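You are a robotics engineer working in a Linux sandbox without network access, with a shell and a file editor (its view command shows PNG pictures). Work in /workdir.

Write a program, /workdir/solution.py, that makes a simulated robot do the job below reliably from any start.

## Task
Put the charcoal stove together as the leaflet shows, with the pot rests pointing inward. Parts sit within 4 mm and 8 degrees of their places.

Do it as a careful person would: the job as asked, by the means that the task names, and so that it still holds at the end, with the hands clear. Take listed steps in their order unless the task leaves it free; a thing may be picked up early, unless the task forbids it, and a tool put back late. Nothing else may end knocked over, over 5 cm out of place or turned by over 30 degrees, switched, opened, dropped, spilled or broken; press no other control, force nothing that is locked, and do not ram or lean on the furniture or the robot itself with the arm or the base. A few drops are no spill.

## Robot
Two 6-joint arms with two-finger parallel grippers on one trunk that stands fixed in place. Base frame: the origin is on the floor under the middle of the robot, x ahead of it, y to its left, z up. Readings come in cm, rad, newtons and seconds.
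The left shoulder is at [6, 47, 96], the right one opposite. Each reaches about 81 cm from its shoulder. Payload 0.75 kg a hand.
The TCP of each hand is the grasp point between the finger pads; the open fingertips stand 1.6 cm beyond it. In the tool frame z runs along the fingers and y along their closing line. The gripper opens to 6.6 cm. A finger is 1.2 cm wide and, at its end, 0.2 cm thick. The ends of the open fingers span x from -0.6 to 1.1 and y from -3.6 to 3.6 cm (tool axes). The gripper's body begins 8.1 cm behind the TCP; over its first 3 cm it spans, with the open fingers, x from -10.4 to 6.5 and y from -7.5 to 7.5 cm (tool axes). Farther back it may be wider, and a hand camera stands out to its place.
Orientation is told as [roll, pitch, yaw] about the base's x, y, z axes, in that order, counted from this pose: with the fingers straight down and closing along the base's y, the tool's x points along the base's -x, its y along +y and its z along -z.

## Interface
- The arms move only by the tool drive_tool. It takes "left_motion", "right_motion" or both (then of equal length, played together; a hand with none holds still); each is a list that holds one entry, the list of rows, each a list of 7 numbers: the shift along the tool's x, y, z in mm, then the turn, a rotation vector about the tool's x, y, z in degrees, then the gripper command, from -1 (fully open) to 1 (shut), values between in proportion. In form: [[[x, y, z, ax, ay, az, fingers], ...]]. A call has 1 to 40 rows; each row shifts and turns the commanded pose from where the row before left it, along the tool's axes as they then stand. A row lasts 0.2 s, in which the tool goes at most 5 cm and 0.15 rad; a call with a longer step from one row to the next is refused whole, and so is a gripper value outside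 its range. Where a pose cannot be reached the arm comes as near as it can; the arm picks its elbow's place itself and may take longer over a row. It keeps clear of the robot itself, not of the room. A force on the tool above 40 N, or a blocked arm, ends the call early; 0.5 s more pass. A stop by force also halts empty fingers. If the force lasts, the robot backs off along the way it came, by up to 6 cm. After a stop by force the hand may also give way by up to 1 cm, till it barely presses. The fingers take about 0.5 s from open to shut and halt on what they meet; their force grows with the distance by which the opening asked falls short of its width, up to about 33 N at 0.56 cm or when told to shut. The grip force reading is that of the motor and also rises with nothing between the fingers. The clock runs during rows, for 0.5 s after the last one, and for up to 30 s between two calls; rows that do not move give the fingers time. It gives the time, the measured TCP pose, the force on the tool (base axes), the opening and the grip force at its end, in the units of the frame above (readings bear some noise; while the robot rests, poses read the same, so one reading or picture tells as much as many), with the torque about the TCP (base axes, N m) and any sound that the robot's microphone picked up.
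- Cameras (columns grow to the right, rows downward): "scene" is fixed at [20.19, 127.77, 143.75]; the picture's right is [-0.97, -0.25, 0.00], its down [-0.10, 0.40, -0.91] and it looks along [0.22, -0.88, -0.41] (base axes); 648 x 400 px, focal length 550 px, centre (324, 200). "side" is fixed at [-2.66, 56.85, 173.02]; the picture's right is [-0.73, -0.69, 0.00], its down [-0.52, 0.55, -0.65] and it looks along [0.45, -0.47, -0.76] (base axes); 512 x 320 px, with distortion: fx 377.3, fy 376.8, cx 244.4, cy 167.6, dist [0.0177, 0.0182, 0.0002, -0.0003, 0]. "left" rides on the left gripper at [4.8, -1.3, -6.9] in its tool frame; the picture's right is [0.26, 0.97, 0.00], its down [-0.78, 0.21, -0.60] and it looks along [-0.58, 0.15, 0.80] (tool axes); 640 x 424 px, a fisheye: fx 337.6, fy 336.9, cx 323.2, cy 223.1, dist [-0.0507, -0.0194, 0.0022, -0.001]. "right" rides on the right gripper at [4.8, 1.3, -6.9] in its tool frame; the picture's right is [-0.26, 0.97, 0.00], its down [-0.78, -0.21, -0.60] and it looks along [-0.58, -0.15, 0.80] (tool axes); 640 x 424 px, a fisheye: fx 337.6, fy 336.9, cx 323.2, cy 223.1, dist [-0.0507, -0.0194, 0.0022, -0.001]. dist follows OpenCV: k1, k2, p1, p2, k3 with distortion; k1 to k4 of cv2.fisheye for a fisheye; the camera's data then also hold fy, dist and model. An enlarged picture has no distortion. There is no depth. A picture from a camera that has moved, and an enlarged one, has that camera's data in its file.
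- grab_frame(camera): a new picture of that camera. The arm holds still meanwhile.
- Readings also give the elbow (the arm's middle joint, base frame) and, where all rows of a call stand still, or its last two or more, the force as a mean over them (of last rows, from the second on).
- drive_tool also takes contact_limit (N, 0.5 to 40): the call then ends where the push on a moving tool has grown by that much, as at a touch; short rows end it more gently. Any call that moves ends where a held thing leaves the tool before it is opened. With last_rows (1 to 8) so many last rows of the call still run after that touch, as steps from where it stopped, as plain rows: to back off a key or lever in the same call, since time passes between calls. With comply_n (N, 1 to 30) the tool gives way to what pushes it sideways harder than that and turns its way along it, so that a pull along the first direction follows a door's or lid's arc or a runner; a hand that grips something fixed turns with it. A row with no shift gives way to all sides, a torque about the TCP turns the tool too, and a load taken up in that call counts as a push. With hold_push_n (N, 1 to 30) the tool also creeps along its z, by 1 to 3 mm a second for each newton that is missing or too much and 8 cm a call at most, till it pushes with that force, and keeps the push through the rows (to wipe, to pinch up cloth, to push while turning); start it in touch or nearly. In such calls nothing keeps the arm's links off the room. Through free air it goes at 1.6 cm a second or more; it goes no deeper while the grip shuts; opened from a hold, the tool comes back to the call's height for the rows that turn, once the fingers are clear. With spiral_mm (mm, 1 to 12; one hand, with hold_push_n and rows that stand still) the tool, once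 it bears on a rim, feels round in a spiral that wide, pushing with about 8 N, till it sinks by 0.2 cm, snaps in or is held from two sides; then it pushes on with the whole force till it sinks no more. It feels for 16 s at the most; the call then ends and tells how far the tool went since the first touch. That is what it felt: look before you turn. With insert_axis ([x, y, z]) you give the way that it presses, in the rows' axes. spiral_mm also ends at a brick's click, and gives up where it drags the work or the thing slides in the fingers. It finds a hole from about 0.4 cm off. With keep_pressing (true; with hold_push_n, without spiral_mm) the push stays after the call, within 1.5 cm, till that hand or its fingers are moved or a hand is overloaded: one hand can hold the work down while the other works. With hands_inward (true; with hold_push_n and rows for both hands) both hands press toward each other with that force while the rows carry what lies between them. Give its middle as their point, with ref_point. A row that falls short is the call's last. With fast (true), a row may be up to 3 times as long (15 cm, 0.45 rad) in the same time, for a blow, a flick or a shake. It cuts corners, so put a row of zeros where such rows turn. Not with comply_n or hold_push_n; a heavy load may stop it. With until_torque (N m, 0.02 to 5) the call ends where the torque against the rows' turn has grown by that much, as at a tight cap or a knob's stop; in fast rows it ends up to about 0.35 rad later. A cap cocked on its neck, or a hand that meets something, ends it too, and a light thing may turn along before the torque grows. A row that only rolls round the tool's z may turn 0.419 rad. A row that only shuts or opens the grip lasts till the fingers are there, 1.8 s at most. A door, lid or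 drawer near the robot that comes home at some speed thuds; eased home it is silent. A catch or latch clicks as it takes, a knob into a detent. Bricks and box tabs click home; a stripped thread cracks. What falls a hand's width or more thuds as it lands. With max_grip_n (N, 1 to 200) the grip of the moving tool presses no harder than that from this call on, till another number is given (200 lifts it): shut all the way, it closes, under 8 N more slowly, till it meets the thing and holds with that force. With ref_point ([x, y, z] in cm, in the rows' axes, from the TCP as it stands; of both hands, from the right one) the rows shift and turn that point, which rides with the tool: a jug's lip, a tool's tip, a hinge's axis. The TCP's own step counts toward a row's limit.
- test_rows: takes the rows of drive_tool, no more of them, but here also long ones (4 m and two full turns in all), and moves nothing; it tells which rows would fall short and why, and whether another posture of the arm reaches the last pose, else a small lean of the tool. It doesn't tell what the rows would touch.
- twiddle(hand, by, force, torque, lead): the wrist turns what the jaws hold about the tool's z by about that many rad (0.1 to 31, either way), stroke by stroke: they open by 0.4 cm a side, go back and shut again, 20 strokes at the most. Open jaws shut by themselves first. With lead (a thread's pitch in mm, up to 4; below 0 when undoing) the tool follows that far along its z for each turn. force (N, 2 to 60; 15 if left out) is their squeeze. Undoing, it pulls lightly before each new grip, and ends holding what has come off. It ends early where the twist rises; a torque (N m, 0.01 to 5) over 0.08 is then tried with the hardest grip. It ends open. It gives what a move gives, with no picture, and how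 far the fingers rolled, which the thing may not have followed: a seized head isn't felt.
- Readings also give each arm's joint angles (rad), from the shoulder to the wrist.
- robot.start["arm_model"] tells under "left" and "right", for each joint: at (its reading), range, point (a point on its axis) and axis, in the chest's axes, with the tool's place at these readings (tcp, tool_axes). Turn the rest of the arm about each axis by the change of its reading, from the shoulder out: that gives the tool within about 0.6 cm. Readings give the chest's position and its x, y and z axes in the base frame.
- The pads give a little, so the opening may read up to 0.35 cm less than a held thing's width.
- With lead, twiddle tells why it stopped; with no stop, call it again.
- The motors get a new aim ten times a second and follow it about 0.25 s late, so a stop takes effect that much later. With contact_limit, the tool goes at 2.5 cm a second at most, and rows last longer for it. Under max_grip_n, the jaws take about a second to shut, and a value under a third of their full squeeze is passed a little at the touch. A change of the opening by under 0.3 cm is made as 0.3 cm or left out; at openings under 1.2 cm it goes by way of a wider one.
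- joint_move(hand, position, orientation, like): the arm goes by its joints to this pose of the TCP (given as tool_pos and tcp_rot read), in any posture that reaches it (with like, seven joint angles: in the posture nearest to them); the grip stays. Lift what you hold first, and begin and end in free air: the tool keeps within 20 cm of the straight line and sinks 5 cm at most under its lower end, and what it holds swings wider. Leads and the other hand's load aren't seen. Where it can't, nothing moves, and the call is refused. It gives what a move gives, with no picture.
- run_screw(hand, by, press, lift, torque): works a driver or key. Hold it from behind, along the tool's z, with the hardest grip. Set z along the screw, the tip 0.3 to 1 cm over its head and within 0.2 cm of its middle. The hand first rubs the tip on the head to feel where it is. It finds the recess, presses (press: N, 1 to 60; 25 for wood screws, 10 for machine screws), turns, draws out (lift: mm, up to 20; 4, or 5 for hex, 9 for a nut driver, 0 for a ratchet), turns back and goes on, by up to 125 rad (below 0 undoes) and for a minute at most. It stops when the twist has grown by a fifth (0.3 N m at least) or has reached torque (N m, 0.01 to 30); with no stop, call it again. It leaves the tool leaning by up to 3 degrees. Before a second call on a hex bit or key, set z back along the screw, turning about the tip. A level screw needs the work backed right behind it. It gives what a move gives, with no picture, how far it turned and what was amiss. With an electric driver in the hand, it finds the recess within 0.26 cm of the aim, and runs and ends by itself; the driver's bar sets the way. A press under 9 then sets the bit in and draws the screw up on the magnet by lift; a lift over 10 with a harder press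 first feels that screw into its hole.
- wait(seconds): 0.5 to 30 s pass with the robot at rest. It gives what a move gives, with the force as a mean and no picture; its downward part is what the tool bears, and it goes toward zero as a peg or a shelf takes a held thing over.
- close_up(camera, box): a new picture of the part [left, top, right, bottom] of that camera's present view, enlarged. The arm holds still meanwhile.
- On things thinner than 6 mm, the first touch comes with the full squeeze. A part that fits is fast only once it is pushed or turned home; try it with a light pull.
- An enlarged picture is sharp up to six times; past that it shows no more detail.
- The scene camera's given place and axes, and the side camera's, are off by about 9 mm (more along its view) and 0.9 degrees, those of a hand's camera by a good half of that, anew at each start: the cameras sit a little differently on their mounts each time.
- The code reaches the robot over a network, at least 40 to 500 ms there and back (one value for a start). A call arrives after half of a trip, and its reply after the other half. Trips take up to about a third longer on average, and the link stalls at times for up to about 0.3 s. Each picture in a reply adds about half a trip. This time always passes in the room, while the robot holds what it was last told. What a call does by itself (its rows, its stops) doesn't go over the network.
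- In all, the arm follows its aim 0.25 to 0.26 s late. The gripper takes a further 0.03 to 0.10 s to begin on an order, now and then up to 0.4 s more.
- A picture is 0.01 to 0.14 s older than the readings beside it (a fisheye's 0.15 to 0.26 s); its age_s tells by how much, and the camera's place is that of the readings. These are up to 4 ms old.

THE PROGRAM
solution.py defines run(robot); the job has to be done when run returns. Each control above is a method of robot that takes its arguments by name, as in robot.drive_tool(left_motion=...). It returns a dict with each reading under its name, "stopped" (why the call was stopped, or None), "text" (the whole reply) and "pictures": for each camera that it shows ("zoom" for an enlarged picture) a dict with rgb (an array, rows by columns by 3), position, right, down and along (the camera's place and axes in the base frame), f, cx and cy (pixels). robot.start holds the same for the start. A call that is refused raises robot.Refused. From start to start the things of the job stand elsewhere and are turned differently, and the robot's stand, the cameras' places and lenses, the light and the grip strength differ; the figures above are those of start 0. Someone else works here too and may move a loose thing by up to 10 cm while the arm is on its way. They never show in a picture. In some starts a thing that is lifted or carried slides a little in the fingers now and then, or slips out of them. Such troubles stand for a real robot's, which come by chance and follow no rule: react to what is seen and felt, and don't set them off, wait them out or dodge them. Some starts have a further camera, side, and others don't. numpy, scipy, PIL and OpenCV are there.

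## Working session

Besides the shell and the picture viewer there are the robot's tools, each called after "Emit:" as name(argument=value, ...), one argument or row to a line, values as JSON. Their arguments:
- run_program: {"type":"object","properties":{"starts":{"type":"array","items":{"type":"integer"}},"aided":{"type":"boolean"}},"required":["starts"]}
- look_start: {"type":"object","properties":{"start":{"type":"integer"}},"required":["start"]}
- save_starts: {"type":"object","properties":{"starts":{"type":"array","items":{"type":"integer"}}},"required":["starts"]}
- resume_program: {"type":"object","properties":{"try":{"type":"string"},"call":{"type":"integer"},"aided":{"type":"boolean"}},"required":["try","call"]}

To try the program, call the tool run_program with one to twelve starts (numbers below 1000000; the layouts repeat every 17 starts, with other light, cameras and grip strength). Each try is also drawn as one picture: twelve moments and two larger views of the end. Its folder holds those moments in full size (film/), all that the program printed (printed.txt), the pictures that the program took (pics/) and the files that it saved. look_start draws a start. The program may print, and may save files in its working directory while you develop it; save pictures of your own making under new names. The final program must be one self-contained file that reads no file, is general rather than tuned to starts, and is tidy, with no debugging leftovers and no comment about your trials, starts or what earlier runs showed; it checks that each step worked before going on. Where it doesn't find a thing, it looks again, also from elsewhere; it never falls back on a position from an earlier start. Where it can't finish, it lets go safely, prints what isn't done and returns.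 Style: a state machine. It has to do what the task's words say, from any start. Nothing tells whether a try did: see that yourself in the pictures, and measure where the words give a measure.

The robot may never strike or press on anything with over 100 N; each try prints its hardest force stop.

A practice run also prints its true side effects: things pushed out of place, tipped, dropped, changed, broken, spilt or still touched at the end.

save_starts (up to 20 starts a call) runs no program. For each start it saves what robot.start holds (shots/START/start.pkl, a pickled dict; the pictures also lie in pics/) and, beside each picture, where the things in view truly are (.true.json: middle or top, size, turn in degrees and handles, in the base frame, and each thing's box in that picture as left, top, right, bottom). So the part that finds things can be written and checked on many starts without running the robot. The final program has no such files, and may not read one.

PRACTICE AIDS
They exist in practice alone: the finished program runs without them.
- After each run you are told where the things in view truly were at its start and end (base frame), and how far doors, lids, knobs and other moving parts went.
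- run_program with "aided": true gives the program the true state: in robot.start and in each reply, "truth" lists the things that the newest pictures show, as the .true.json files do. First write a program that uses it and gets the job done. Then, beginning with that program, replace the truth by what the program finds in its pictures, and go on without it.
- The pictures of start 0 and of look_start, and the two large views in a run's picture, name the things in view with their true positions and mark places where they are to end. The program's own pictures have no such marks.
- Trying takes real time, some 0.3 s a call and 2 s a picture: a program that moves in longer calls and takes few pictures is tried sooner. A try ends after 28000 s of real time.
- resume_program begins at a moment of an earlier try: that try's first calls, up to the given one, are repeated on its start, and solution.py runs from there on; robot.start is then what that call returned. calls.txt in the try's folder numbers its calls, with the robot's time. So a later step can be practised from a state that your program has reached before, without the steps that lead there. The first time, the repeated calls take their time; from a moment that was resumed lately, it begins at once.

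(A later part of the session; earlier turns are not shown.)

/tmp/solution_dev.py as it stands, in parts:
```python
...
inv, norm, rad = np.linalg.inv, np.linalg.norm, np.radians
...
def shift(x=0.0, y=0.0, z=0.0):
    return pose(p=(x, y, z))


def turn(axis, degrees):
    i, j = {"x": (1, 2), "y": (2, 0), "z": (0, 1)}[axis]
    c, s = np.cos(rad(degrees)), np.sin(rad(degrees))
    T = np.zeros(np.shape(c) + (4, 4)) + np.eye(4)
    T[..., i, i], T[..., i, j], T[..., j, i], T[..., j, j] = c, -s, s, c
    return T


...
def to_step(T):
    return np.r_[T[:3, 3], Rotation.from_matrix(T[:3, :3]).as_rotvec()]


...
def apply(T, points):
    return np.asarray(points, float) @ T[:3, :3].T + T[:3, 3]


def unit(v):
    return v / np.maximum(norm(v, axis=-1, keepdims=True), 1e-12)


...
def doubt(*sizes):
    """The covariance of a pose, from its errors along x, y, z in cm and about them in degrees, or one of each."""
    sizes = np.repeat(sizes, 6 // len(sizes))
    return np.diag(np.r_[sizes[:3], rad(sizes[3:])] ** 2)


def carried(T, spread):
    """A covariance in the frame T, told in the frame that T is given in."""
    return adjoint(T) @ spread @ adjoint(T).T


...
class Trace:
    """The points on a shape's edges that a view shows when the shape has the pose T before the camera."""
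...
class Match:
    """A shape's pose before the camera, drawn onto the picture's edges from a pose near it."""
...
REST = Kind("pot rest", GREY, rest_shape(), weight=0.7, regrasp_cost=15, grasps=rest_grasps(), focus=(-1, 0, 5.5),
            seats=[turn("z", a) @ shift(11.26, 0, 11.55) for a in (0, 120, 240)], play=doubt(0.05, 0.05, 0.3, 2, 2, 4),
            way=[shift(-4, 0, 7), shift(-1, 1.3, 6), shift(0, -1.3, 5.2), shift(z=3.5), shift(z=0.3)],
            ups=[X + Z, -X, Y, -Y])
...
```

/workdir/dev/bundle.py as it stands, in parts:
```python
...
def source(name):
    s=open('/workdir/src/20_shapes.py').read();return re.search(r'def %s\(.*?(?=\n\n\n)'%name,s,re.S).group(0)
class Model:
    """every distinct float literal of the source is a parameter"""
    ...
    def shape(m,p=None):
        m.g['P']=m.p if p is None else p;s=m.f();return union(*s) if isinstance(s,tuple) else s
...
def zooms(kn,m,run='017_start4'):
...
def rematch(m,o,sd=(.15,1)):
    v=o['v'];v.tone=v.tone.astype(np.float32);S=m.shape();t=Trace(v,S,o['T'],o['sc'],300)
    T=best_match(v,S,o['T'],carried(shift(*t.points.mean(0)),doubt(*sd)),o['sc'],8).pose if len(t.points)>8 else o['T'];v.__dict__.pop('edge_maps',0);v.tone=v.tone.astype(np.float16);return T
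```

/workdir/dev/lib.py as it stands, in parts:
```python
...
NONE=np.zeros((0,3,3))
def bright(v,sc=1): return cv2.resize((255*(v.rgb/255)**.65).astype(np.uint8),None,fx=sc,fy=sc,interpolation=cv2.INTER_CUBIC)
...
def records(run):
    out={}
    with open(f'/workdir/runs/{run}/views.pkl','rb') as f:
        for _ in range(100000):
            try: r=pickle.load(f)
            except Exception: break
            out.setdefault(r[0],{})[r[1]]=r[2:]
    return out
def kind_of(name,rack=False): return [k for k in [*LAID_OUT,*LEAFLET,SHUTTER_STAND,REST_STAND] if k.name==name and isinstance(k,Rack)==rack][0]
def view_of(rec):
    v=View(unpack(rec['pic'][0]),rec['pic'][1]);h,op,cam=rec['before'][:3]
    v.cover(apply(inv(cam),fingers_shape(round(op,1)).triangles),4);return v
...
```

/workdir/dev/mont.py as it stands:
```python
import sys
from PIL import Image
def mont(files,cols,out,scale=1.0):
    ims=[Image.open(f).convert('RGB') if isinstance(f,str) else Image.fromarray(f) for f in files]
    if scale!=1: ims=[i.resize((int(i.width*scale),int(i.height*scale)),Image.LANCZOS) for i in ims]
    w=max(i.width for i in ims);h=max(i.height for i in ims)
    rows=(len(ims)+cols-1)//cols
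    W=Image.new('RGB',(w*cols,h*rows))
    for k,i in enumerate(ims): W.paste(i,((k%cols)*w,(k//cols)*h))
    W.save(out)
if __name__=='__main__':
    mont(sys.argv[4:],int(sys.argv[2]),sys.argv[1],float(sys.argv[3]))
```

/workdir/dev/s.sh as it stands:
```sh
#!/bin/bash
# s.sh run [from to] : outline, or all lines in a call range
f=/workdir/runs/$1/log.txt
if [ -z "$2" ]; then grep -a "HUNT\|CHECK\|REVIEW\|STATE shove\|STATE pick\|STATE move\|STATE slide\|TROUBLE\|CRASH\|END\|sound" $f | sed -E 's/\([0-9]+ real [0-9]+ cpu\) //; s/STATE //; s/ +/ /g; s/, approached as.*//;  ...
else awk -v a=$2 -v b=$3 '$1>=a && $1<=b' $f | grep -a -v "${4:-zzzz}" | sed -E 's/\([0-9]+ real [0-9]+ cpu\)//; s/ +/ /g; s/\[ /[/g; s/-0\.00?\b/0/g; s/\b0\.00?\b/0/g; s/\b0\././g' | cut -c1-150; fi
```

```bash
cd /workdir; python3 - <<'E'
import json,glob
f=sorted(glob.glob('shots/*/pics/*right*.true.json'))[0]
for t in json.load(open(f)) if isinstance(json.load(open(f)),list) else json.load(open(f)).get('things',[]):
    print(t)
E
cat dev/show.py; cat dev/lib.py | head -60; dev/s.sh 039_start67 440 560 | head -70
```

```text
{'name': 'ash pan', 'centre': [33.1, -22.0, 75.2], 'size': [7.7, 17.2, 2.4], 'yaw': -1.0, 'tilt': 0, 'foot_top_z': [74.0, 76.4], 'box': [560, 31, 654, 144]}
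{'name': 'air shutter', 'centre': [42.0, -35.0, 78.9], 'size': [9.4, 1.4, 7.4], 'yaw': -90.0, 'tilt': 0, 'foot_top_z': [75.2, 82.6], 'box': [536, 146, 604, 192]}
{'name': 'cast grate', 'centre': [37.4, 14.5, 75.2], 'size': [11.6, 11.6, 2.4], 'yaw': 84.0, 'tilt': 0, 'foot_top_z': [74.0, 76.4]}
{'name': 'clay lining', 'centre': [54.5, 24.5, 77.8], 'size': [6.9, 17.1, 7.6], 'yaw': 79.0, 'tilt': 0, 'foot_top_z': [74.0, 81.6]}
{'name': 'clay lining', 'centre': [69.0, 43.4, 77.8], 'size': [6.9, 17.1, 7.6], 'yaw': -84.0, 'tilt': 0, 'foot_top_z': [74.0, 81.6]}
{'name': 'clay lining', 'centre': [42.0, 40.3, 77.8], 'size': [6.9, 17.1, 7.6], 'yaw': 31.0, 'tilt': 0, 'foot_top_z': [74.0, 81.6]}
{'name': 'pot rest', 'centre': [58.4, -24.0, 78.5], 'size': [6.1, 1.2, 6.4], 'yaw': 0.0, 'tilt': 3, 'foot_top_z': [75.1, 81.8]}
{'name': 'pot rest', 'centre': [58.4, -30.0, 78.5], 'size': [6.1, 1.2, 6.4], 'yaw': 0.0, 'tilt': 3, 'foot_top_z': [75.1, 81.8]}
{'name': 'pot rest', 'centre': [58.4, -36.0, 78.5], 'size': [6.1, 1.2, 6.4], 'yaw': 0.0, 'tilt': 3, 'foot_top_z': [75.1, 81.8]}
{'name': 'stove body', 'centre': [58.5, 0.0, 81.3], 'size': [28.0, 25.2, 14.6], 'yaw': -90.0, 'tilt': 0, 'foot_top_z': [74.0, 88.6], 'box': [619, 128, 670, 212]}
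"""show.py run cols scale n[:x0,y0,x1,y1][b|c|r] ...   (b: before, c: colours, r: raw)"""
from lib import *
import re
run,cols,sc=sys.argv[1],int(sys.argv[2]),float(sys.argv[3]);R=records(run);ims=[]
for a in sys.argv[4:]:
    if '_' in a: R=records(a);continue
    n,crop,mode=re.match(r'(\d+)(?::([\d,]+))?(\w*)',a).groups();n=max(k for k in R if k<=int(n) and 'pic' in R[k]);rec=R[n];v=view_of(rec)
    h,op,cam,T,things=rec['before' if mode=='b' or 'after' not in rec else 'after'];im=bright(v,sc)
    if mode=='c': im=cv2.resize(np.array([[200,180,120],[90,90,255],[255,0,0]],np.uint8)[v.colours]*~v.covered[...,None],None,fx=sc,fy=sc)
    elif mode!='r':
        tri=[apply(T,kind_of(k,r).shape.triangles) for k,r,T in things]
        for i,(k,r,T) in enumerate(things): draw(im,v,kind_of(k,r).shape,T,np.concatenate([NONE]+tri[:i]+tri[i+1:]),(0,255,0) if k=='body' else (0,255,255))
    if crop: x0,y0,x1,y1=(int(int(c)*sc) for c in crop.split(','));im=im[y0:y1,x0:x1].copy()
    cv2.putText(im,f'{n} {h[0]}',(4,16),0,.55,(255,255,0),1);ims.append(im)
mont(ims,cols,'/workdir/pics/a.png')
"""loads src/*.py for offline use"""
import sys,pickle,glob,json,time,os
for _f in sorted(glob.glob('/workdir/src/*.py')): exec(compile(open(_f).read(),_f,'exec'))
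sys.path.insert(0,'/workdir/dev')
from mont import mont
np.set_printoptions(precision=2,suppress=True,linewidth=200)
NONE=np.zeros((0,3,3))
def bright(v,sc=1): return cv2.resize((255*(v.rgb/255)**.65).astype(np.uint8),None,fx=sc,fy=sc,interpolation=cv2.INTER_CUBIC)
def draw(im,v,sh,T,screens=NONE,col=(0,255,0)):
    sc=im.shape[0]/v.rgb.shape[0]
    for u,w in np.rint((Trace(v,sh,T,screens,3000).pixels+.5)*sc-.5).astype(int):
        if 0<=w<im.shape[0] and 0<=u<im.shape[1]: im[w,u]=col
    return im
def truth(s):
    out={}
    for f in glob.glob(f'/workdir/shots/{s}/pics/*.true.json'):
        for t in json.load(open(f))['things']: out[tuple(t['centre'])]=t
    return list(out.values())
def unpack(p):
    return {**p,'rgb':cv2.imdecode(p['rgb'],1)} if p['rgb'].ndim<3 else p
def records(run):
    out={}
    with open(f'/workdir/runs/{run}/views.pkl','rb') as f:
        for _ in range(100000):
            try: r=pickle.load(f)
            except Exception: break
            out.setdefault(r[0],{})[r[1]]=r[2:]
    return out
def kind_of(name,rack=False): return [k for k in [*LAID_OUT,*LEAFLET,SHUTTER_STAND,REST_STAND] if k.name==name and isinstance(k,Rack)==rack][0]
def view_of(rec):
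    v=View(unpack(rec['pic'][0]),rec['pic'][1]);h,op,cam=rec['before'][:3]
    v.cover(apply(inv(cam),fingers_shape(round(op,1)).triangles),4);return v
def load_state(run,n):
    class U(pickle.Unpickler):
        def persistent_load(s,i): return eval(i)
    name,d=U(open(f'/workdir/runs/{run}/state_{n}.pkl','rb')).load();J=Job.__new__(Job);J.__dict__.update(d);return name,J
def moves(run):
    out=[]
    with open(f'/workdir/runs/{run}/moves.pkl','rb') as f:
        for _ in range(100000):
            try: out.append(pickle.load(f))
            except Exception: break
    return out
_st0=pickle.load(open('/workdir/shots/0/start.pkl','rb'));ARMS={n:Arm(n,_st0) for n in('right','left')}
440 790s move r [35.6 -.2 92.5] err [.14 -.11 .53] F [2. -1. 6.]
441 790s see r pot rest True [.84] [-.02 0 .02|0 .4 .1] grip[.01 -.03 -.08|-1.5 -1.8 -.9]
441 790s see r body True [.79] [0 .01 -.01|0 0 0] 
441 790s off beside .20 short .08
442 792s fingers [('r', 2.23, 2.24, 0)]
443 794s move r [36.6 -2.1 97.6] err [-.07 -.08 -.03] F [-. -1. -2.]
443 794s STATE check 
444 798s move r [31. -1.2 103.2] err [.25 .08 .4 ] F [4. 4. 1.]
445 800s fingers [('r', 6.6, 6.59, .1)]
446 800s see r body True [.81] [.05 .01 -.09|.1 -.1 0] 
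446 800s see r pot rest True [.88] [-.05 -.02 -.01|.8 -.9 -.7] 
446 800s see r body True [.8] [0 0 -.01|0 0 0] 
446 800s CHECK pot rest 1 [-.05 -.02 -.01|.8 -.9 -.7]
446 800s STATE choose 
446 800s STATE pick pot rest right to body [9. . 15.] cost 1.4 at [58.7 -31.2 78.2] tilt 22 [-1.4 . 6.8]
447 802s fingers [('r', 3.6, 3.59, .1)]
449 813s move r [57.4 -31.4 86.5] err [.08 .22 -.01] F [. -1. 2.]
450 813s see r pot rest True [.95] [-.05 .12 .02|-.6 -.2 .1] 
451 816s move r [58.2 -31.5 83.5] err [-.23 .06 -.31] F [-3. -1. .]
452 816s see r pot rest True [.89] [-.06 .01 -.01|-.2 .5 .1] 
452 816s off beside .32 short -.20
453 818s move r [58.5 -31.4 83.7] err [.04 .05 -.06] F [-2. -1. .]
454 818s see r pot rest True [.91] [-.03 .01 -.02|-.2 .4 0] 
454 818s off beside .04 short -.04
455 820s move r [59.2 -31.3 81.7] err [-.08 .24 .13] F [-5. -1. .]
456 820s see r pot rest True [.89] [-.07 0 .02|-.3 .6 .1] 
456 820s off beside .24 short .14
457 823s move r [59.3 -31.4 81.6] err [.05 .11 .06] F [-5. -1. 1.]
458 823s see r pot rest True [.9] [-.05 0 -.01|-.2 .5 .1] 
458 823s off beside .14 short .05
459 825s fingers [('r', 0, 1.13, 32.6)]
460 827s move r [59.4 -31.4 85.3] err [-.03 .01 -.34] F [2. . -4.]
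461 827s see r pot rest True [.9] [-.08 .01 -.05|0 1.9 -.1] grip[-.17 0 .14|0 -2.1 .1]
461 827s STATE put 
462 833s move r [45.9 -9. 99.3] err [-.02 -.17 .33] F [5. 5. 1.]
463 833s see r pot rest True [.83] [-.01 0 -.01|0 -.1 0] grip[-.19 -.01 .14|0 -2.0 .1]
463 833s see r body True [.76] [-.04 .03 .01|0 .1 -.1] 
464 836s move r [49.2 -7.8 97.8] err [.23 -.14 -.25] F [-4. -4. -3.]
465 836s see r pot rest True [.87] [-.01 0 0|.1 .1 0] grip[-.19 -.01 .14|.1 -2.0 .1]
465 836s see r body True [.75] [.05 .02 0|-.1 -.2 -.1] 
466 838s move r [50. -10.1 97.1] err [.04 .1 -.15] F [5. 6. -.]
467 838s see r pot rest True [.87] [0 -.02 0|-.3 0 0] grip[-.19 0 .14|-.1 -2.0 0]
467 838s see r body True [.68] [-.01 -.07 -.02|-.1 0 0] 
468 841s move r [50.1 -9. 96.3] err [.17 -.01 .19] F [-6. -6. -3.]
469 841s see r pot rest True [.89] [0 -.01 0|-.1 0 0] grip[-.20 -.01 .14|-.2 -2.0 -.1]
469 841s see r body True [.77] [-.03 0 0|-.1 0 0] 
469 841s off beside .21 short .78
470 843s move r [50. -9. 95.5] err [.11 -.01 -.02] F [6. 5. -.]
471 843s see r pot rest True [.87] [0 0 0|-.1 0 0] grip[-.20 0 .13|-.3 -2.0 -.1]
471 843s see r body True [.73] [0 -.02 -.02|-.1 -.1 .1] 
471 843s off beside .11 short -.02
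472 845s move r [50. -9.1 95.5] err [.05 -.08 . ] F [6. 6. -1.]
473 845s see r pot rest True [.88] [0 0 0|.1 0 0] grip[-.20 -.01 .13|-.2 -2.0 -.1]
473 845s see r body True [.74] [-.01 -.01 0|0 0 .1] 
473 845s off beside .12 short .01
474 847s move r [49.8 -9.1 95.5] err [-.11 -.12 -.07] F [-. -1. -2.]
475 847s see r pot rest True [.89] [0 0 0|.1 0 0] grip[-.20 0 .13|-.1 -2.0 0]
475 847s see r body True [.74] [.02 .01 -.02|0 -.1 0] 
475 847s off beside .21 short -.07
476 849s move r [49.8 -9. 95.6] err [-.05 -.03 .06] F [-4. -6. -2.]
477 849s see r pot rest True [.88] [0 0 0|0 0 0] grip[-.20 0 .13|-.2 -2.0 -.1]
477 849s see r body True [.71] [.01 -.01 .01|0 0 0] 
477 849s off beside .06 short .04
478 852s move r [49.9 -8.9 94.6] err [.03 .03 .02] F [. 1. 6.]
479 852s see r pot rest True [.9] [.01 0 0|0 -.1 0] grip[-.20 0 .13|-.1 -1.9 -.1]
479 852s see r body True [.74] [.01 -.01 -.01|0 -.1 .1] 
479 852s off beside .11 short .04
480 854s move r [50. -8.8 94.5] err [.11 .12 1.1 ] F [-2. -. 13.]
481 854s see r pot rest True [.89] [0 0 .01|0 0 -.1] grip[-.20 0 .13|-.1 -1.9 0]
481 854s see r body True [.71] [-.01 0 .01|0 0 0] 
```

```bash
cd /workdir; dev/py show.py 039_start67 2 4 458:230,110,430,330r 458:230,110,430,330 463:230,110,430,330r 463:230,110,430,330; cat dev/b_rest.py | head -40; ls runs | head -20
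```

```text
from bundle import *
src='''def rest_shape():
    """The origin is the peg's tip; the arm points along -x."""
    return union(box(0.5, 0.5, (0, 5.2), 0.08), box((-5.6, 0.51), 0.6, (5.2, 6.4), 0.1))'''
m=Model(src,('6.4',),.1)
obs=gather('pot rest',['014_start1'],lambda run,n,L,op:n<319,30,24)
R=records('014_start1');L=min([R[317]['after'][2]@t for k,r,t in R[317]['after'][4] if k=='pot rest'],key=lambda t:norm(t[:3,3]))
for n in (320,322,324,330):
    v=view_of(R[n]);T=inv(R[n]['after'][2])@L;T=best_match(v,m.shape(),T,carried(inv(L),doubt(.1,.2,.1,1,1.5,1)),NONE,6).pose;obs.append(dict(tag=str(n),v=slim(v),T=T,T0=T,sc=NONE))
    print(to_step(R[n]['after'][2]@T@inv(L)))
fit(m,obs,(4,4,3,3,3,3,2.5,2.5,2.5,2,2,2,2)+(1.5,)*8+(1.2,)*8);obs=[o for o in obs if o['score']>0];obs.sort(key=lambda o:norm(o['T'][:3,3]));show(m,obs[0:12:2],3,560)
002_start0
003_start1
004_start1
005_start1
006_start0
006_start1
006_start15
006_start3
006_start4
006_start7
006_start9
007_start15
007_start3
007_start6
007_start7
007_start9
008_start4
009_start22
009_start3
009_start5
```

View /workdir/pics/a.png

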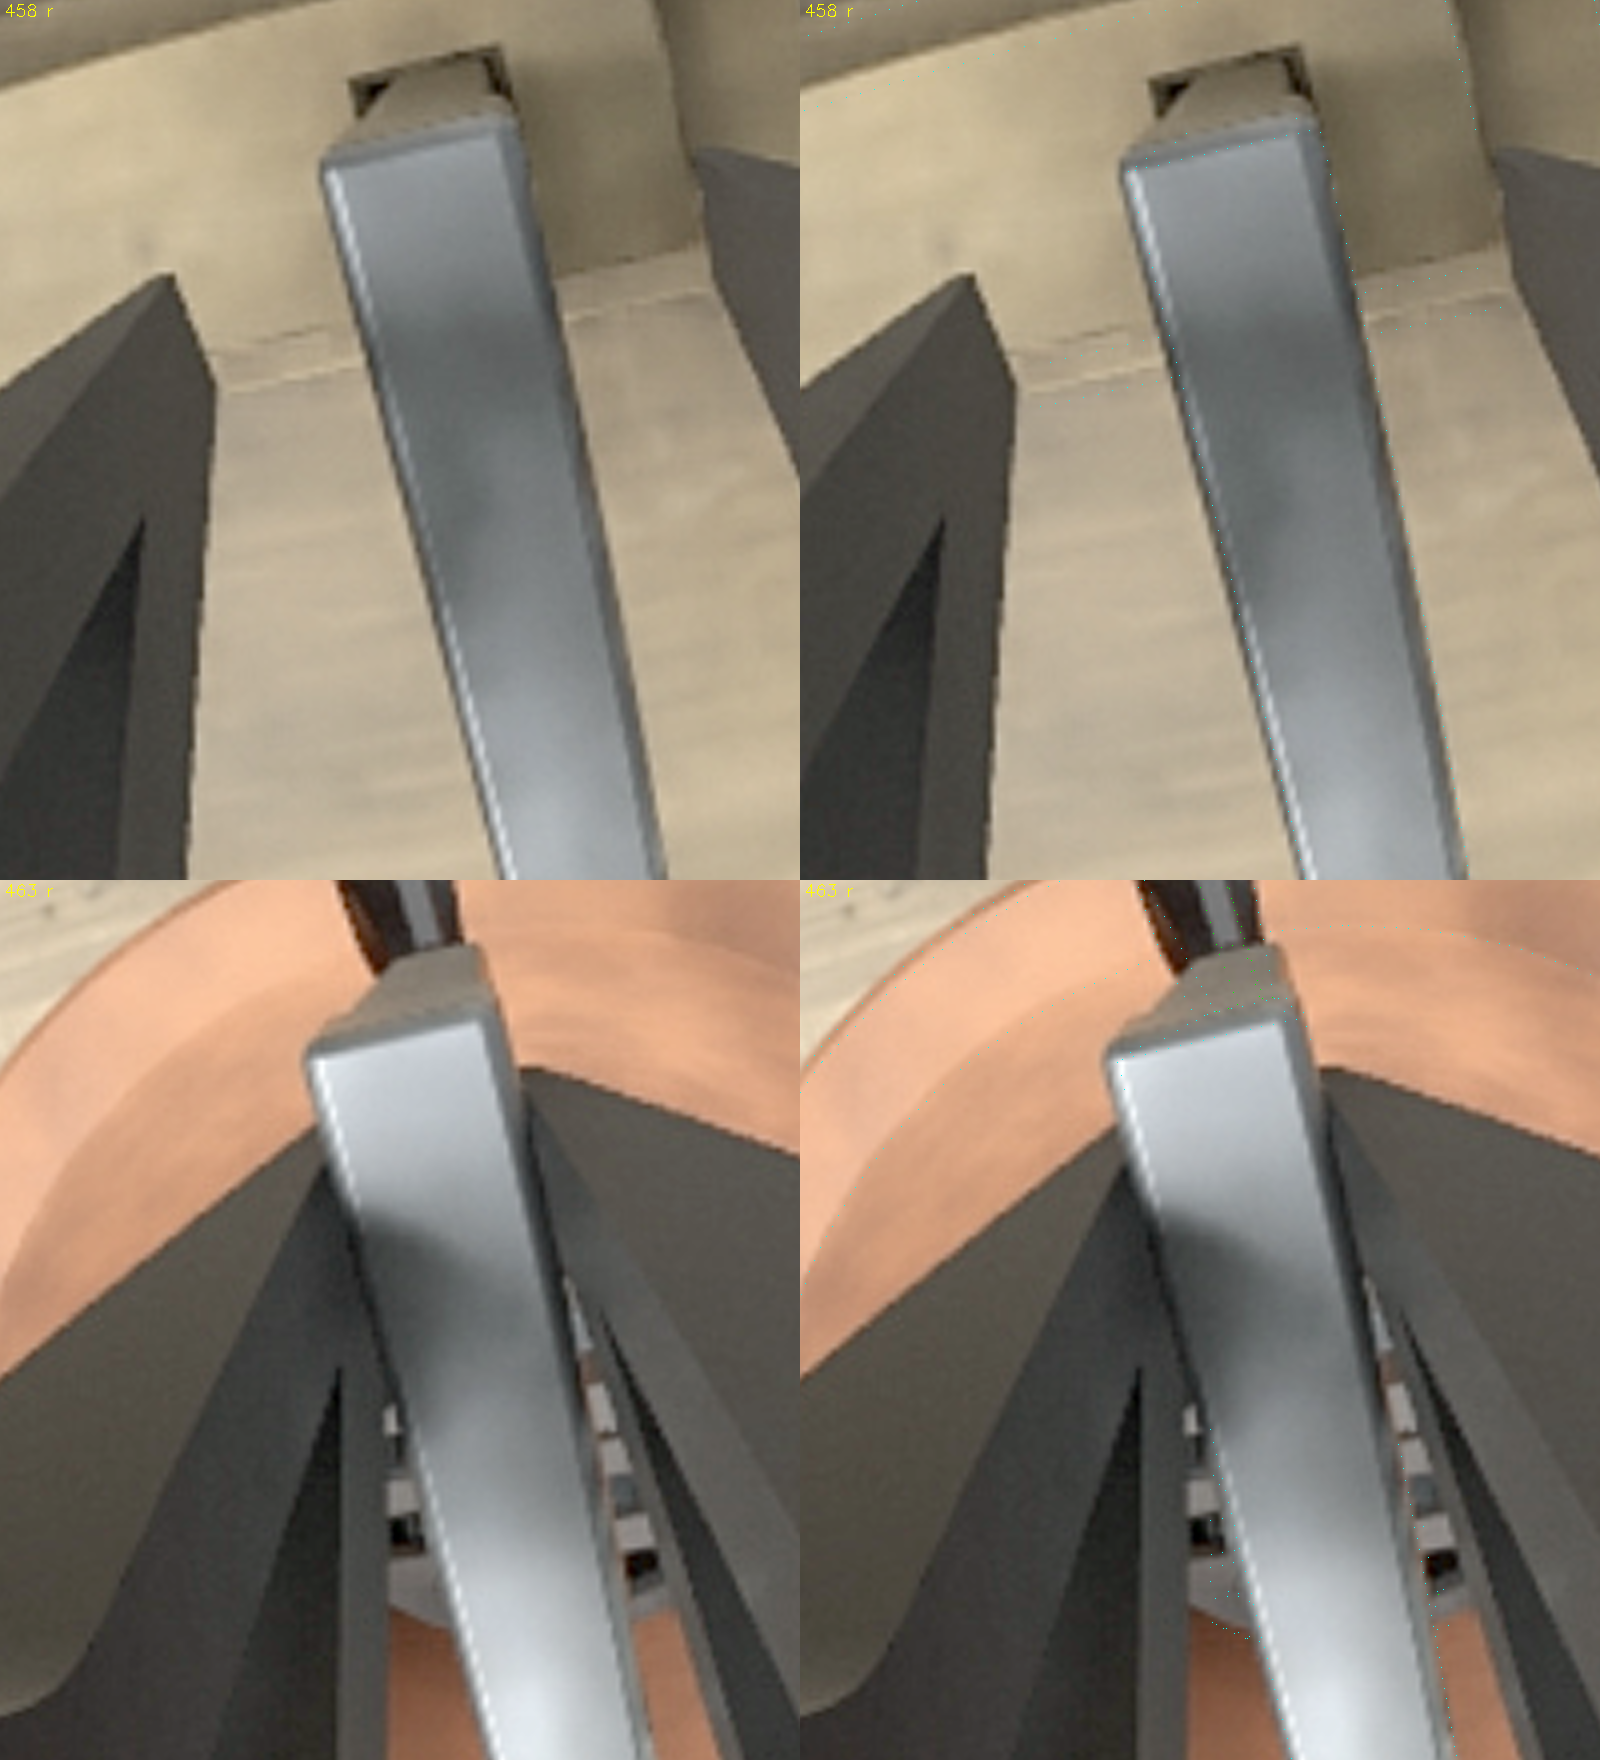

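```bash
cd /workdir; cat > dev/r_free.py <<'E'
"""r_free.py run n p... : free fits of the held rest from several pitches"""
from lib import *
R=records(sys.argv[1]);n=int(sys.argv[2])
rec=R[n];v=view_of(rec);h,op,cam,T,things=rec.get('after',rec['before'])
i=min((i for i,t in enumerate(things) if t[0]=='pot rest'),key=lambda i:norm(apply(things[i][2],(0,0,6))))
sc=np.concatenate([NONE]+[apply(T,kind_of(k,r).shape.triangles) for j,(k,r,T) in enumerate(things) if j!=i]);G=things[i][2];ims=[]
for p in map(float,sys.argv[3:]):
    best=None
    for dz in (-.3,0,.3):
        g=G@shift(0,0,6+dz)@turn('y',p)@shift(0,0,-6)
        for _ in range(4):
            m=Match(v,REST.shape,g,g,carried(shift(-1,0,6),doubt(.3,.1,.5,2,2,2)),sc);g=m.pose
        print(p,dz,'%.3f %d'%(m.score,m.length),'cam',inv(g)[:3,3],'d',to_step(shift(0,0,-6)@inv(G)@g@shift(0,0,6))*[1,1,1,57,57,57], 'sd',np.sqrt(np.diag(carried(shift(0,0,-6),inv(m.information+1e-6*np.eye(6)))))*[1,1,1,57,57,57])
        if best is None or m.score>best.score: best=m
    im=bright(v,4);t=Trace(v,REST.shape,best.pose,sc,3000)
    for u,w in np.rint((t.pixels+.5)*4-.5).astype(int): cv2.circle(im,(int(u),int(w)),2,(255,0,0),-1)
    c=t.pixels.mean(0)*4;ims.append(im[440:1696,int(c[0])-250:int(c[0])+250].copy())
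mont(ims,len(ims),'/workdir/pics/a.png')
E
dev/py r_free.py 039_start67 463 0 -6 -9
```

```text
0.0 -0.3 0.828 378 cam [ 0.82 -0.33 14.72] d [-0.02  0.01 -0.01  1.79 -0.15  0.02] sd [0.03 0.02 0.05 1.35 0.46 0.32]
0.0 0 0.826 378 cam [ 0.84 -0.37 14.71] d [-0.02  0.01 -0.01  1.53 -0.24  0.04] sd [0.03 0.02 0.05 1.36 0.47 0.32]
0.0 0.3 0.830 378 cam [ 0.83 -0.33 14.73] d [-0.03  0.01 -0.01  1.75 -0.18 -0.02] sd [0.03 0.02 0.05 1.16 0.46 0.34]
-6.0 -0.3 0.821 519 cam [ 1.24 -0.68 14.52] d [ 0.17  0.    0.1  -0.62 -4.21 -0.24] sd [0.03 0.02 0.06 0.46 0.43 0.25]
-6.0 0 0.818 522 cam [ 1.24 -0.68 14.54] d [ 0.17  0.    0.08 -0.62 -4.22 -0.26] sd [0.03 0.02 0.06 0.46 0.42 0.25]
-6.0 0.3 0.769 408 cam [ 1.5  -0.58 14.04] d [ 0.04 -0.05  0.55 -0.27 -5.35 -0.37] sd [0.03 0.02 0.05 0.56 0.43 0.29]
-9.0 -0.3 0.817 519 cam [ 1.25 -0.66 14.5 ] d [ 0.17 -0.01  0.13 -0.54 -4.28 -0.28] sd [0.03 0.02 0.06 0.46 0.44 0.27]
-9.0 0 0.822 519 cam [ 1.25 -0.67 14.51] d [ 0.17 -0.    0.11 -0.59 -4.29 -0.28] sd [0.03 0.02 0.07 0.46 0.44 0.27]
-9.0 0.3 0.795 528 cam [ 1.54 -0.67 14.46] d [ 0.05 -0.    0.13 -0.61 -5.43 -0.35] sd [0.03 0.02 0.07 0.43 0.45 0.26]
```

View /workdir/pics/a.png

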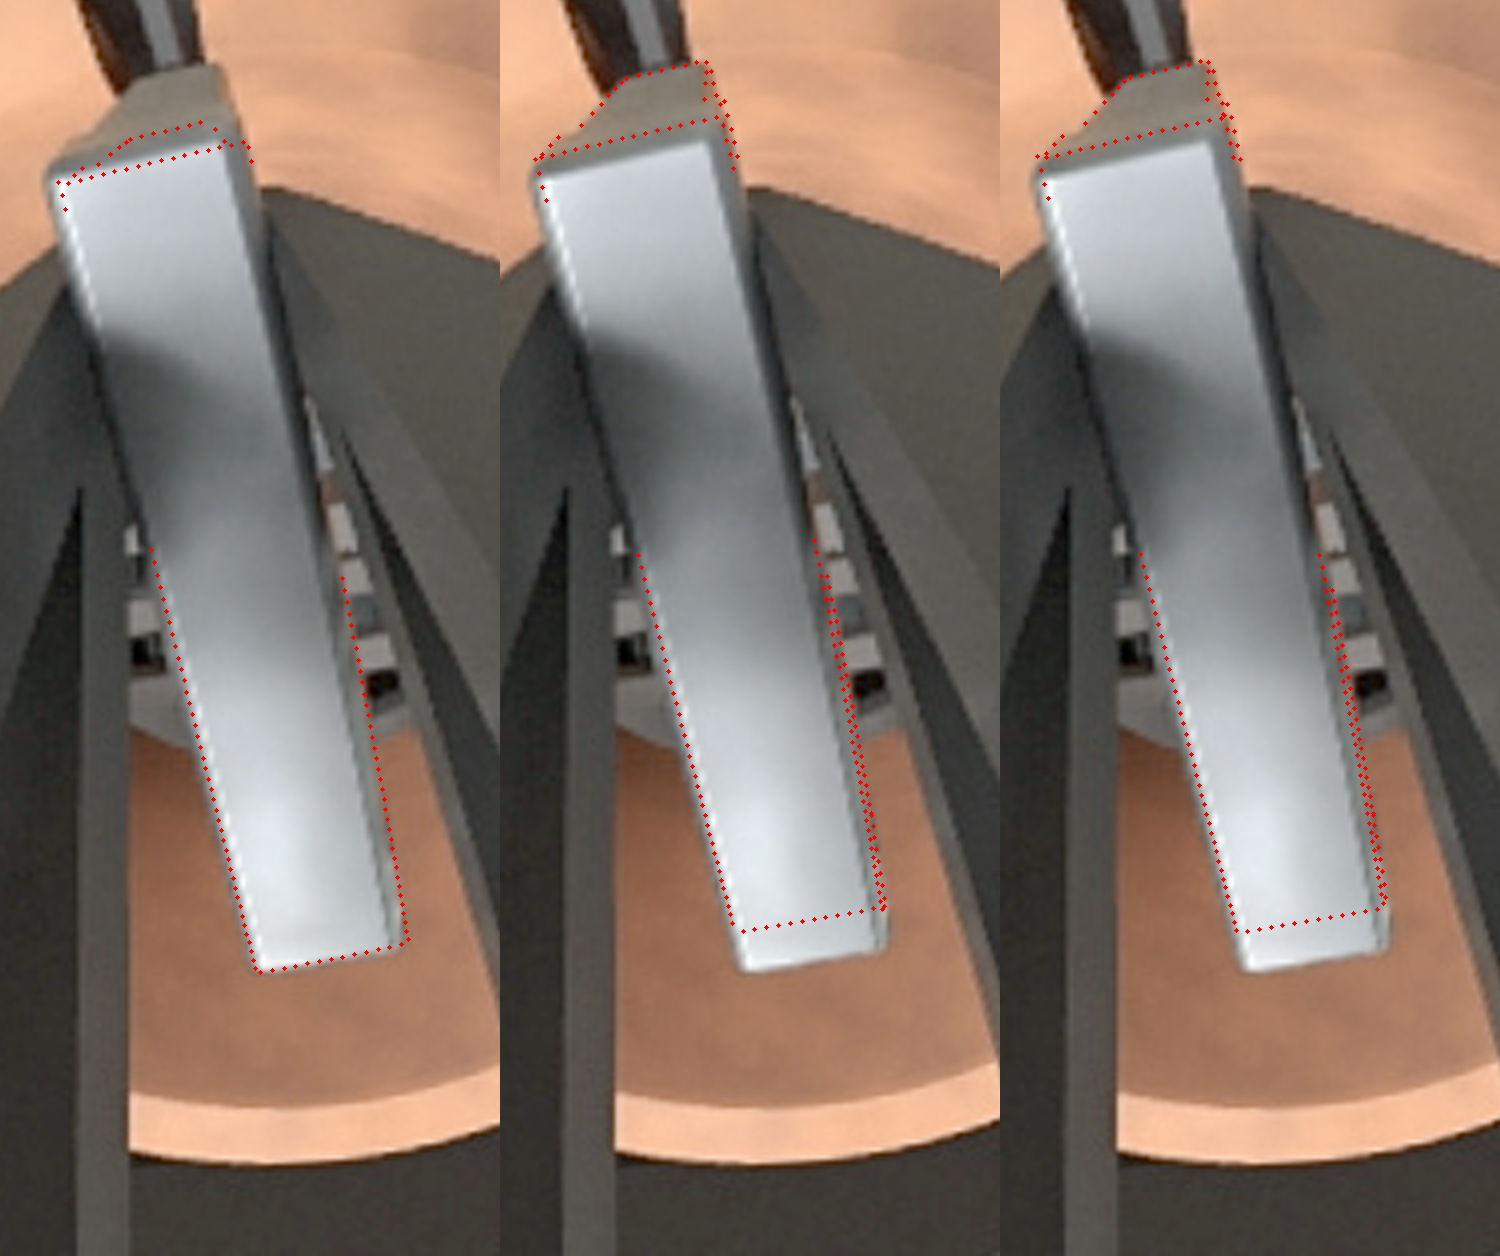

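```bash
cd /workdir; cat > dev/r_side.py <<'E'
"""finds close side views of a rest in all runs"""
from lib import *
out=[]
for run in sys.argv[1:]:
    try: R=records(run)
    except Exception: continue
    for n,rec in R.items():
        if 'after' not in rec or 'pic' not in rec: continue
        for i,(k,r,T) in enumerate(rec['after'][4]):
            if k=='pot rest':
                e=inv(T)[:3,3]-(-2,0,4);m=apply(T,(-2,0,4))
                if norm(e)<16 and abs(unit(e)[1])>.85 and unit(m)[2]>.85: out.append((round(norm(e),1),run,n,i,inv(T)[:3,3].round(1)))
for o in sorted(out,key=lambda o:o[0])[:30]: print(o)
E
dev/py r_side.py 039_start67 039_start60 $(ls runs | grep -E '^03[0-7]' | head -50); cat dev/bundle.py
```

```text
import os;os.environ['OPENBLAS_NUM_THREADS']='1'
from lib import *
import lib,re
FL=re.compile(r'(?<![\w.])\d+\.\d+')
def source(name):
    s=open('/workdir/src/20_shapes.py').read();return re.search(r'def %s\(.*?(?=\n\n\n)'%name,s,re.S).group(0)
class Model:
    """every distinct float literal of the source is a parameter"""
    def __init__(m,src,fixed=(),sd=.1):
        m.src=src;m.keys=[k for k in dict.fromkeys(FL.findall(src)) if k not in fixed];m.p=np.array([float(k) for k in m.keys]);m.p0=m.p.copy();m.sd=sd
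        m.g=dict(vars(lib));exec(FL.sub(lambda x:'P[%d]'%m.keys.index(x[0]) if x[0] in m.keys else x[0],src),m.g);m.f=m.g[re.search(r'def (\w+)',src)[1]]
    def shape(m,p=None):
        m.g['P']=m.p if p is None else p;s=m.f();return union(*s) if isinstance(s,tuple) else s
    def text(m): return FL.sub(lambda x:repr(round(float(m.p[m.keys.index(x[0])]),2)) if x[0] in m.keys else x[0],m.src)
class Zoom(View):
    def __init__(s,p):
        View.__init__(s,{**p,'fy':p.get('fy',p['f']),'dist':[0,0,0,0]});s.covered[3:-3,3:-3]=False
    def project(s,P): return P[...,:2]/np.maximum(P[...,2:],1e-3)*s.focal+s.centre
def slim(v): v.chroma=None;v.tone=v.tone.astype(np.float16);return v
def gather(kn,runs,ok=lambda run,n,T,op:True,maxd=40,most=60):
    out=[];K=kind_of(kn)
    for run in runs:
        for n,rec in sorted(records(run).items()):
            if 'after' not in rec: continue
            h,op,cam,H,things=rec['after']
            for i,(k,r,T) in enumerate(things):
                m=apply(T,K.middle)
                if k==kn and not r and norm(m)<maxd and unit(m)[2]>.7 and ok(run,n,cam@T,op): out.append([run,n,T,rec,i])
    keep=[out.pop(0)];f=lambda o:np.r_[inv(o[2])[:3,3]/norm(apply(o[2],K.middle))*2,np.log(norm(apply(o[2],K.middle)))*3,.15*(np.array(runs)==o[0]),o[1]*.004]
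    F=np.array([f(o) for o in out]);d=norm(F-f(keep[0]),axis=1)
    while len(keep)<most and d.max()>0: j=d.argmax();keep.append(out[j]);d=np.minimum(d,norm(F-F[j],axis=1))
    obs=[]
    for run,n,T,rec,i in keep:
        sc=np.concatenate([NONE]+[apply(t,kind_of(k,r).shape.triangles) for j,(k,r,t) in enumerate(rec['after'][4]) if j!=i])
        obs.append(dict(tag=f'{run[:3]}.{run[9:]}:{n}',v=slim(view_of(rec)),T=T,T0=T,sc=sc))
    return obs
def fit(m,obs,widths=(2.5,2,1.5,1.2,1,.8,.8),prior=doubt(.4,2.5),frozen=0):
    for it,w in enumerate(widths):
        S=m.shape();K=len(m.p);Ss=[m.shape(m.p+1e-3*e) for e in np.eye(K)]
        H=np.eye(K)/m.sd**2;g=(m.p0-m.p)/m.sd**2;loc=[];stat=[]
        for o in obs:
            v=o['v'];t=Trace(v,S,o['T'],o["sc"],2500 if "z" in o else 900);o['score']=0
            if len(t.points)<20: continue
            z=o.get('z',1);v.tone=v.tone.astype(np.float32);off,st=t.crossings(int(2.5*w*z+1));v.tone=v.tone.astype(np.float16)
            pull=st*np.exp(-.5*(off/w/z)**2);tot=pull.sum(1);r=(pull*off).sum(1)/(tot+1e-9);W=t.weights*min(1,t.spacing/20)*tot/(tot+.25)/(w*z)**2*2
            o['score']=pull.max(1)@t.weights/t.weights.sum()
            A=t.across;B=np.stack([dot(A[:,:3],(s.on_edges(*t.marks)-t.points)/1e-3) for s in Ss],1);bel=inv(carried(shift(*t.points.mean(0)),prior))
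            Haa=inv(A.T@(A*W[:,None])+bel);Hab=A.T@(B*W[:,None]);ga=A.T@(W*r)+bel@to_step(inv(o['T'])@o['T0'])
            H+=B.T@(B*W[:,None])-Hab.T@Haa@Hab;g+=B.T@(W*r)-Hab.T@Haa@ga;loc.append((o,Haa,Hab,ga));o['res']=(t,r,pull.max(1))
        dp=np.linalg.solve(H,g)*(it>=frozen);m.p=m.p+dp
        for o,Haa,Hab,ga in loc: o['T']=o['T']@to_pose(Haa@(ga-Hab@dp))
        if it%5==0 or it==len(widths)-1: print('w',w,'score %.3f'%np.mean([o['score'] for o,*_ in loc]),end='; ',flush=True)
    print();print(' '.join('%s>%.2f(%d)'%(k,p,100*s) for k,p,s in zip(m.keys,m.p,np.sqrt(np.diag(inv(H))))))
def show(m,obs,cols=4,size=400):
    ims=[]
    for o in obs:
        t,r,p=o['res'];lo,hi=t.pixels.min(0)-8,t.pixels.max(0)+8;sc=size/(hi-lo).max();c=(lo+hi)/2
        im=cv2.warpAffine((255*(o['v'].rgb/255)**.65).astype(np.uint8),np.c_[np.eye(2)*sc,size/2-c*sc],(size,size),flags=cv2.INTER_CUBIC)
        for (u,w),a in zip(np.rint((t.pixels-c)*sc+size/2).astype(int),p): im[w,u]=(0,255,0) if a>.3 else (255,0,255)
        cv2.putText(im,o['tag']+' %.2f'%o['score'],(3,12),0,.4,(255,255,0));ims.append(im)
    mont(ims,cols,'/workdir/pics/a.png')
def save(m):
    f='/workdir/src/20_shapes.py';s=open(f).read().replace(source(m.f.__name__),m.text());open(f,'w').write(s)
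RUNS=['013_start1','013_start4','013_start9','013_start13','014_start1','014_start3','014_start4','014_start9']
def zooms(kn,m,run='017_start4'):
    obs=[]
    with open(f'/workdir/runs/{run}/close.pkl','rb') as f:
        for _ in range(99):
            try: n,k,pic,P,things=pickle.load(f)
            except Exception: break
            if k!=kn: continue
            v=Zoom(pic);C=inv(v.pose)@P;T=[C@t for _,me,t in things if me][0];cam=_R(run)[n-1]['after'][2]
            sc=np.concatenate([apply(C@inv(cam),fingers_shape(6.6).triangles)]+[apply(C@t,kind_of(k).shape.triangles) for k,me,t in things if not me])
            sc=sc[(sc[...,2]>0).all(1)]
            obs.append(dict(tag='z%d'%n,v=slim(v),T=T,T0=T,sc=sc,z=1.6,C=C,n=n))
    return obs
_R=functools.cache(records)
def raw(obs,cols=3): mont([(255*(o['v'].rgb/255)**.6).astype(np.uint8) for o in obs],cols,'/workdir/pics/a.png')
LONG=(5,5,4,4,4,3,3,3,2.5,2.5,2,2,2)+(1.5,)*5+(1.1,)*6+(.9,)*6
def rematch(m,o,sd=(.15,1)):
    v=o['v'];v.tone=v.tone.astype(np.float32);S=m.shape();t=Trace(v,S,o['T'],o['sc'],300)
    T=best_match(v,S,o['T'],carried(shift(*t.points.mean(0)),doubt(*sd)),o['sc'],8).pose if len(t.points)>8 else o['T'];v.__dict__.pop('edge_maps',0);v.tone=v.tone.astype(np.float16);return T
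```

```bash
cd /workdir; cat > dev/r_zoom.py <<'E'
from bundle import *
m=Model(source('rest_shape'),('6.4',),.1)
obs=zooms('pot rest',m);print(len(obs),[ (o['tag'],inv(o['T'])[:3,3].round(1)) for o in obs])
ims=[]
for o in obs[:6]:
    T=rematch(m,o,(.3,2));v=o['v'];v.tone=v.tone.astype(np.float32);im=(255*(v.rgb/255)**.6).astype(np.uint8).copy()
    for u,w in np.rint(Trace(v,REST.shape,T,o['sc'],150).pixels).astype(int): cv2.circle(im,(int(u),int(w)),1,(255,0,0),-1)
    ims.append(im)
mont(ims,3,'/workdir/pics/a.png')
E
timeout 300 dev/py r_zoom.py
```

```text
Traceback (most recent call last):
  File "/workdir/dev/r_zoom.py", line 3, in <module>
    obs=zooms('pot rest',m);print(len(obs),[ (o['tag'],inv(o['T'])[:3,3].round(1)) for o in obs])
  File "/workdir/dev/bundle.py", line 67, in zooms
    with open(f'/workdir/runs/{run}/close.pkl','rb') as f:
         ~~~~^^^^^^^^^^^^^^^^^^^^^^^^^^^^^^^^^^^^^^^
FileNotFoundError: [Errno 2] No such file or directory: '/workdir/runs/017_start4/close.pkl'
```

```bash
cd /workdir; cat dev/x_close.py; ls runs/039_start67 | head -30; ls runs/017_start4 | head; df -h /workdir | tail -1
```

```text
def choose(J):
    W = J.world; out = open('close.pkl', 'wb')
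    def shots(x, p, r, d, count):
        point = apply(x.pose, p); C = []
        for h in W.hands:
            eye = h.camera.local[:3, 3]
            T = np.array([shift(*point) @ turn('z', az) @ turn('y', 180 - tilt) @ turn('z', roll) @ shift(*-eye - d * unit(np.array([-.36, -.07 * h.arm.sign, 1])))
                          for tilt in (0, 20, 40, 55, 70) for az in range(0, 360, 20) for roll in range(0, 360, 30)])
            q = h.joints(T); ok = (gaps(T, hand_balls(6.6), placed(W.known()), W.headroom).min(1) > 3.5) & (strain(q) < 1)
            C += [(h, a, unit(apply(t, eye) - point)) for a, t in zip(q[ok], T[ok]) if not hidden(apply(inv(t @ h.camera.local), point[None]), apply(inv(t @ h.camera.local) @ h.camera.pose, W.screens(h, x))).any()]
        if not C: return
        D = np.array([c[2] for c in C]); dist = norm(D - D.mean(0), axis=1); pick = []
        for _ in range(count): j = dist.argmax(); pick.append(C[j]); dist = np.minimum(dist if len(pick) > 1 else 9, norm(D - D[j], axis=1))
        for h, q, e in sorted(pick, key=lambda c: c[0].name):
            try: J.go_home(W.other(h)); J.travel(h, q)
            except Trouble as t: LOG('trouble', t); continue
            v = W.view(h); W.measure(h, v, x); P = apply(inv(h.camera.pose) @ x.pose, p); c = v.project(P); s = max(53, r * 337 / norm(P)) * np.ones(2)
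            c = np.clip(c, s + 1, v.size - s - 1)
            pic = SPY.close_up(camera=h.name, box=np.r_[c - s, c + s].round().astype(int).tolist())['pictures']['zoom']
            pickle.dump((SPY.n, x.kind.name, pic, v.pose, [(y.kind.name, y is x, y.seen_from(h.camera)[0]) for y in W.known()]), out); out.flush(); LOG('SHOT', x.kind.name, e)
    shots(W.all(PAN)[0], PAN.middle, 9.5, 22, 6)
    shots(W.all(SHUTTER)[0], SHUTTER.middle, 7, 19, 6)
    shots(W.all(REST)[2], REST.middle, 5, 19, 6)
    shots(W.body, (-12.3, 0, 4.5), 7, 20, 7)
    shots(W.body, (0, 0, 10), 14, 28, 7)
    shots(W.all(GRATE)[0], GRATE.middle, 6.5, 20, 4)
    shots(W.all(LINING)[0], LINING.middle, 9.5, 22, 6)
Job.choose = choose
calls.txt
film
film.png
log.txt
moves.pkl
pics
printed.txt
solution.py
state_0.pkl
state_1010.pkl
state_1011.pkl
state_1109.pkl
state_111.pkl
state_1110.pkl
state_114.pkl
state_1200.pkl
state_1201.pkl
state_125.pkl
state_1321.pkl
state_1322.pkl
state_1418.pkl
state_1419.pkl
state_143.pkl
state_146.pkl
state_1519.pkl
state_1520.pkl
state_1616.pkl
state_1617.pkl
state_1625.pkl
state_1628.pkl
calls.txt
film.png
log.txt
moves.pkl
printed.txt
solution.py
state_0.pkl
views.pkl
/dev/vda        252G  6.6G   75G   9% /
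```

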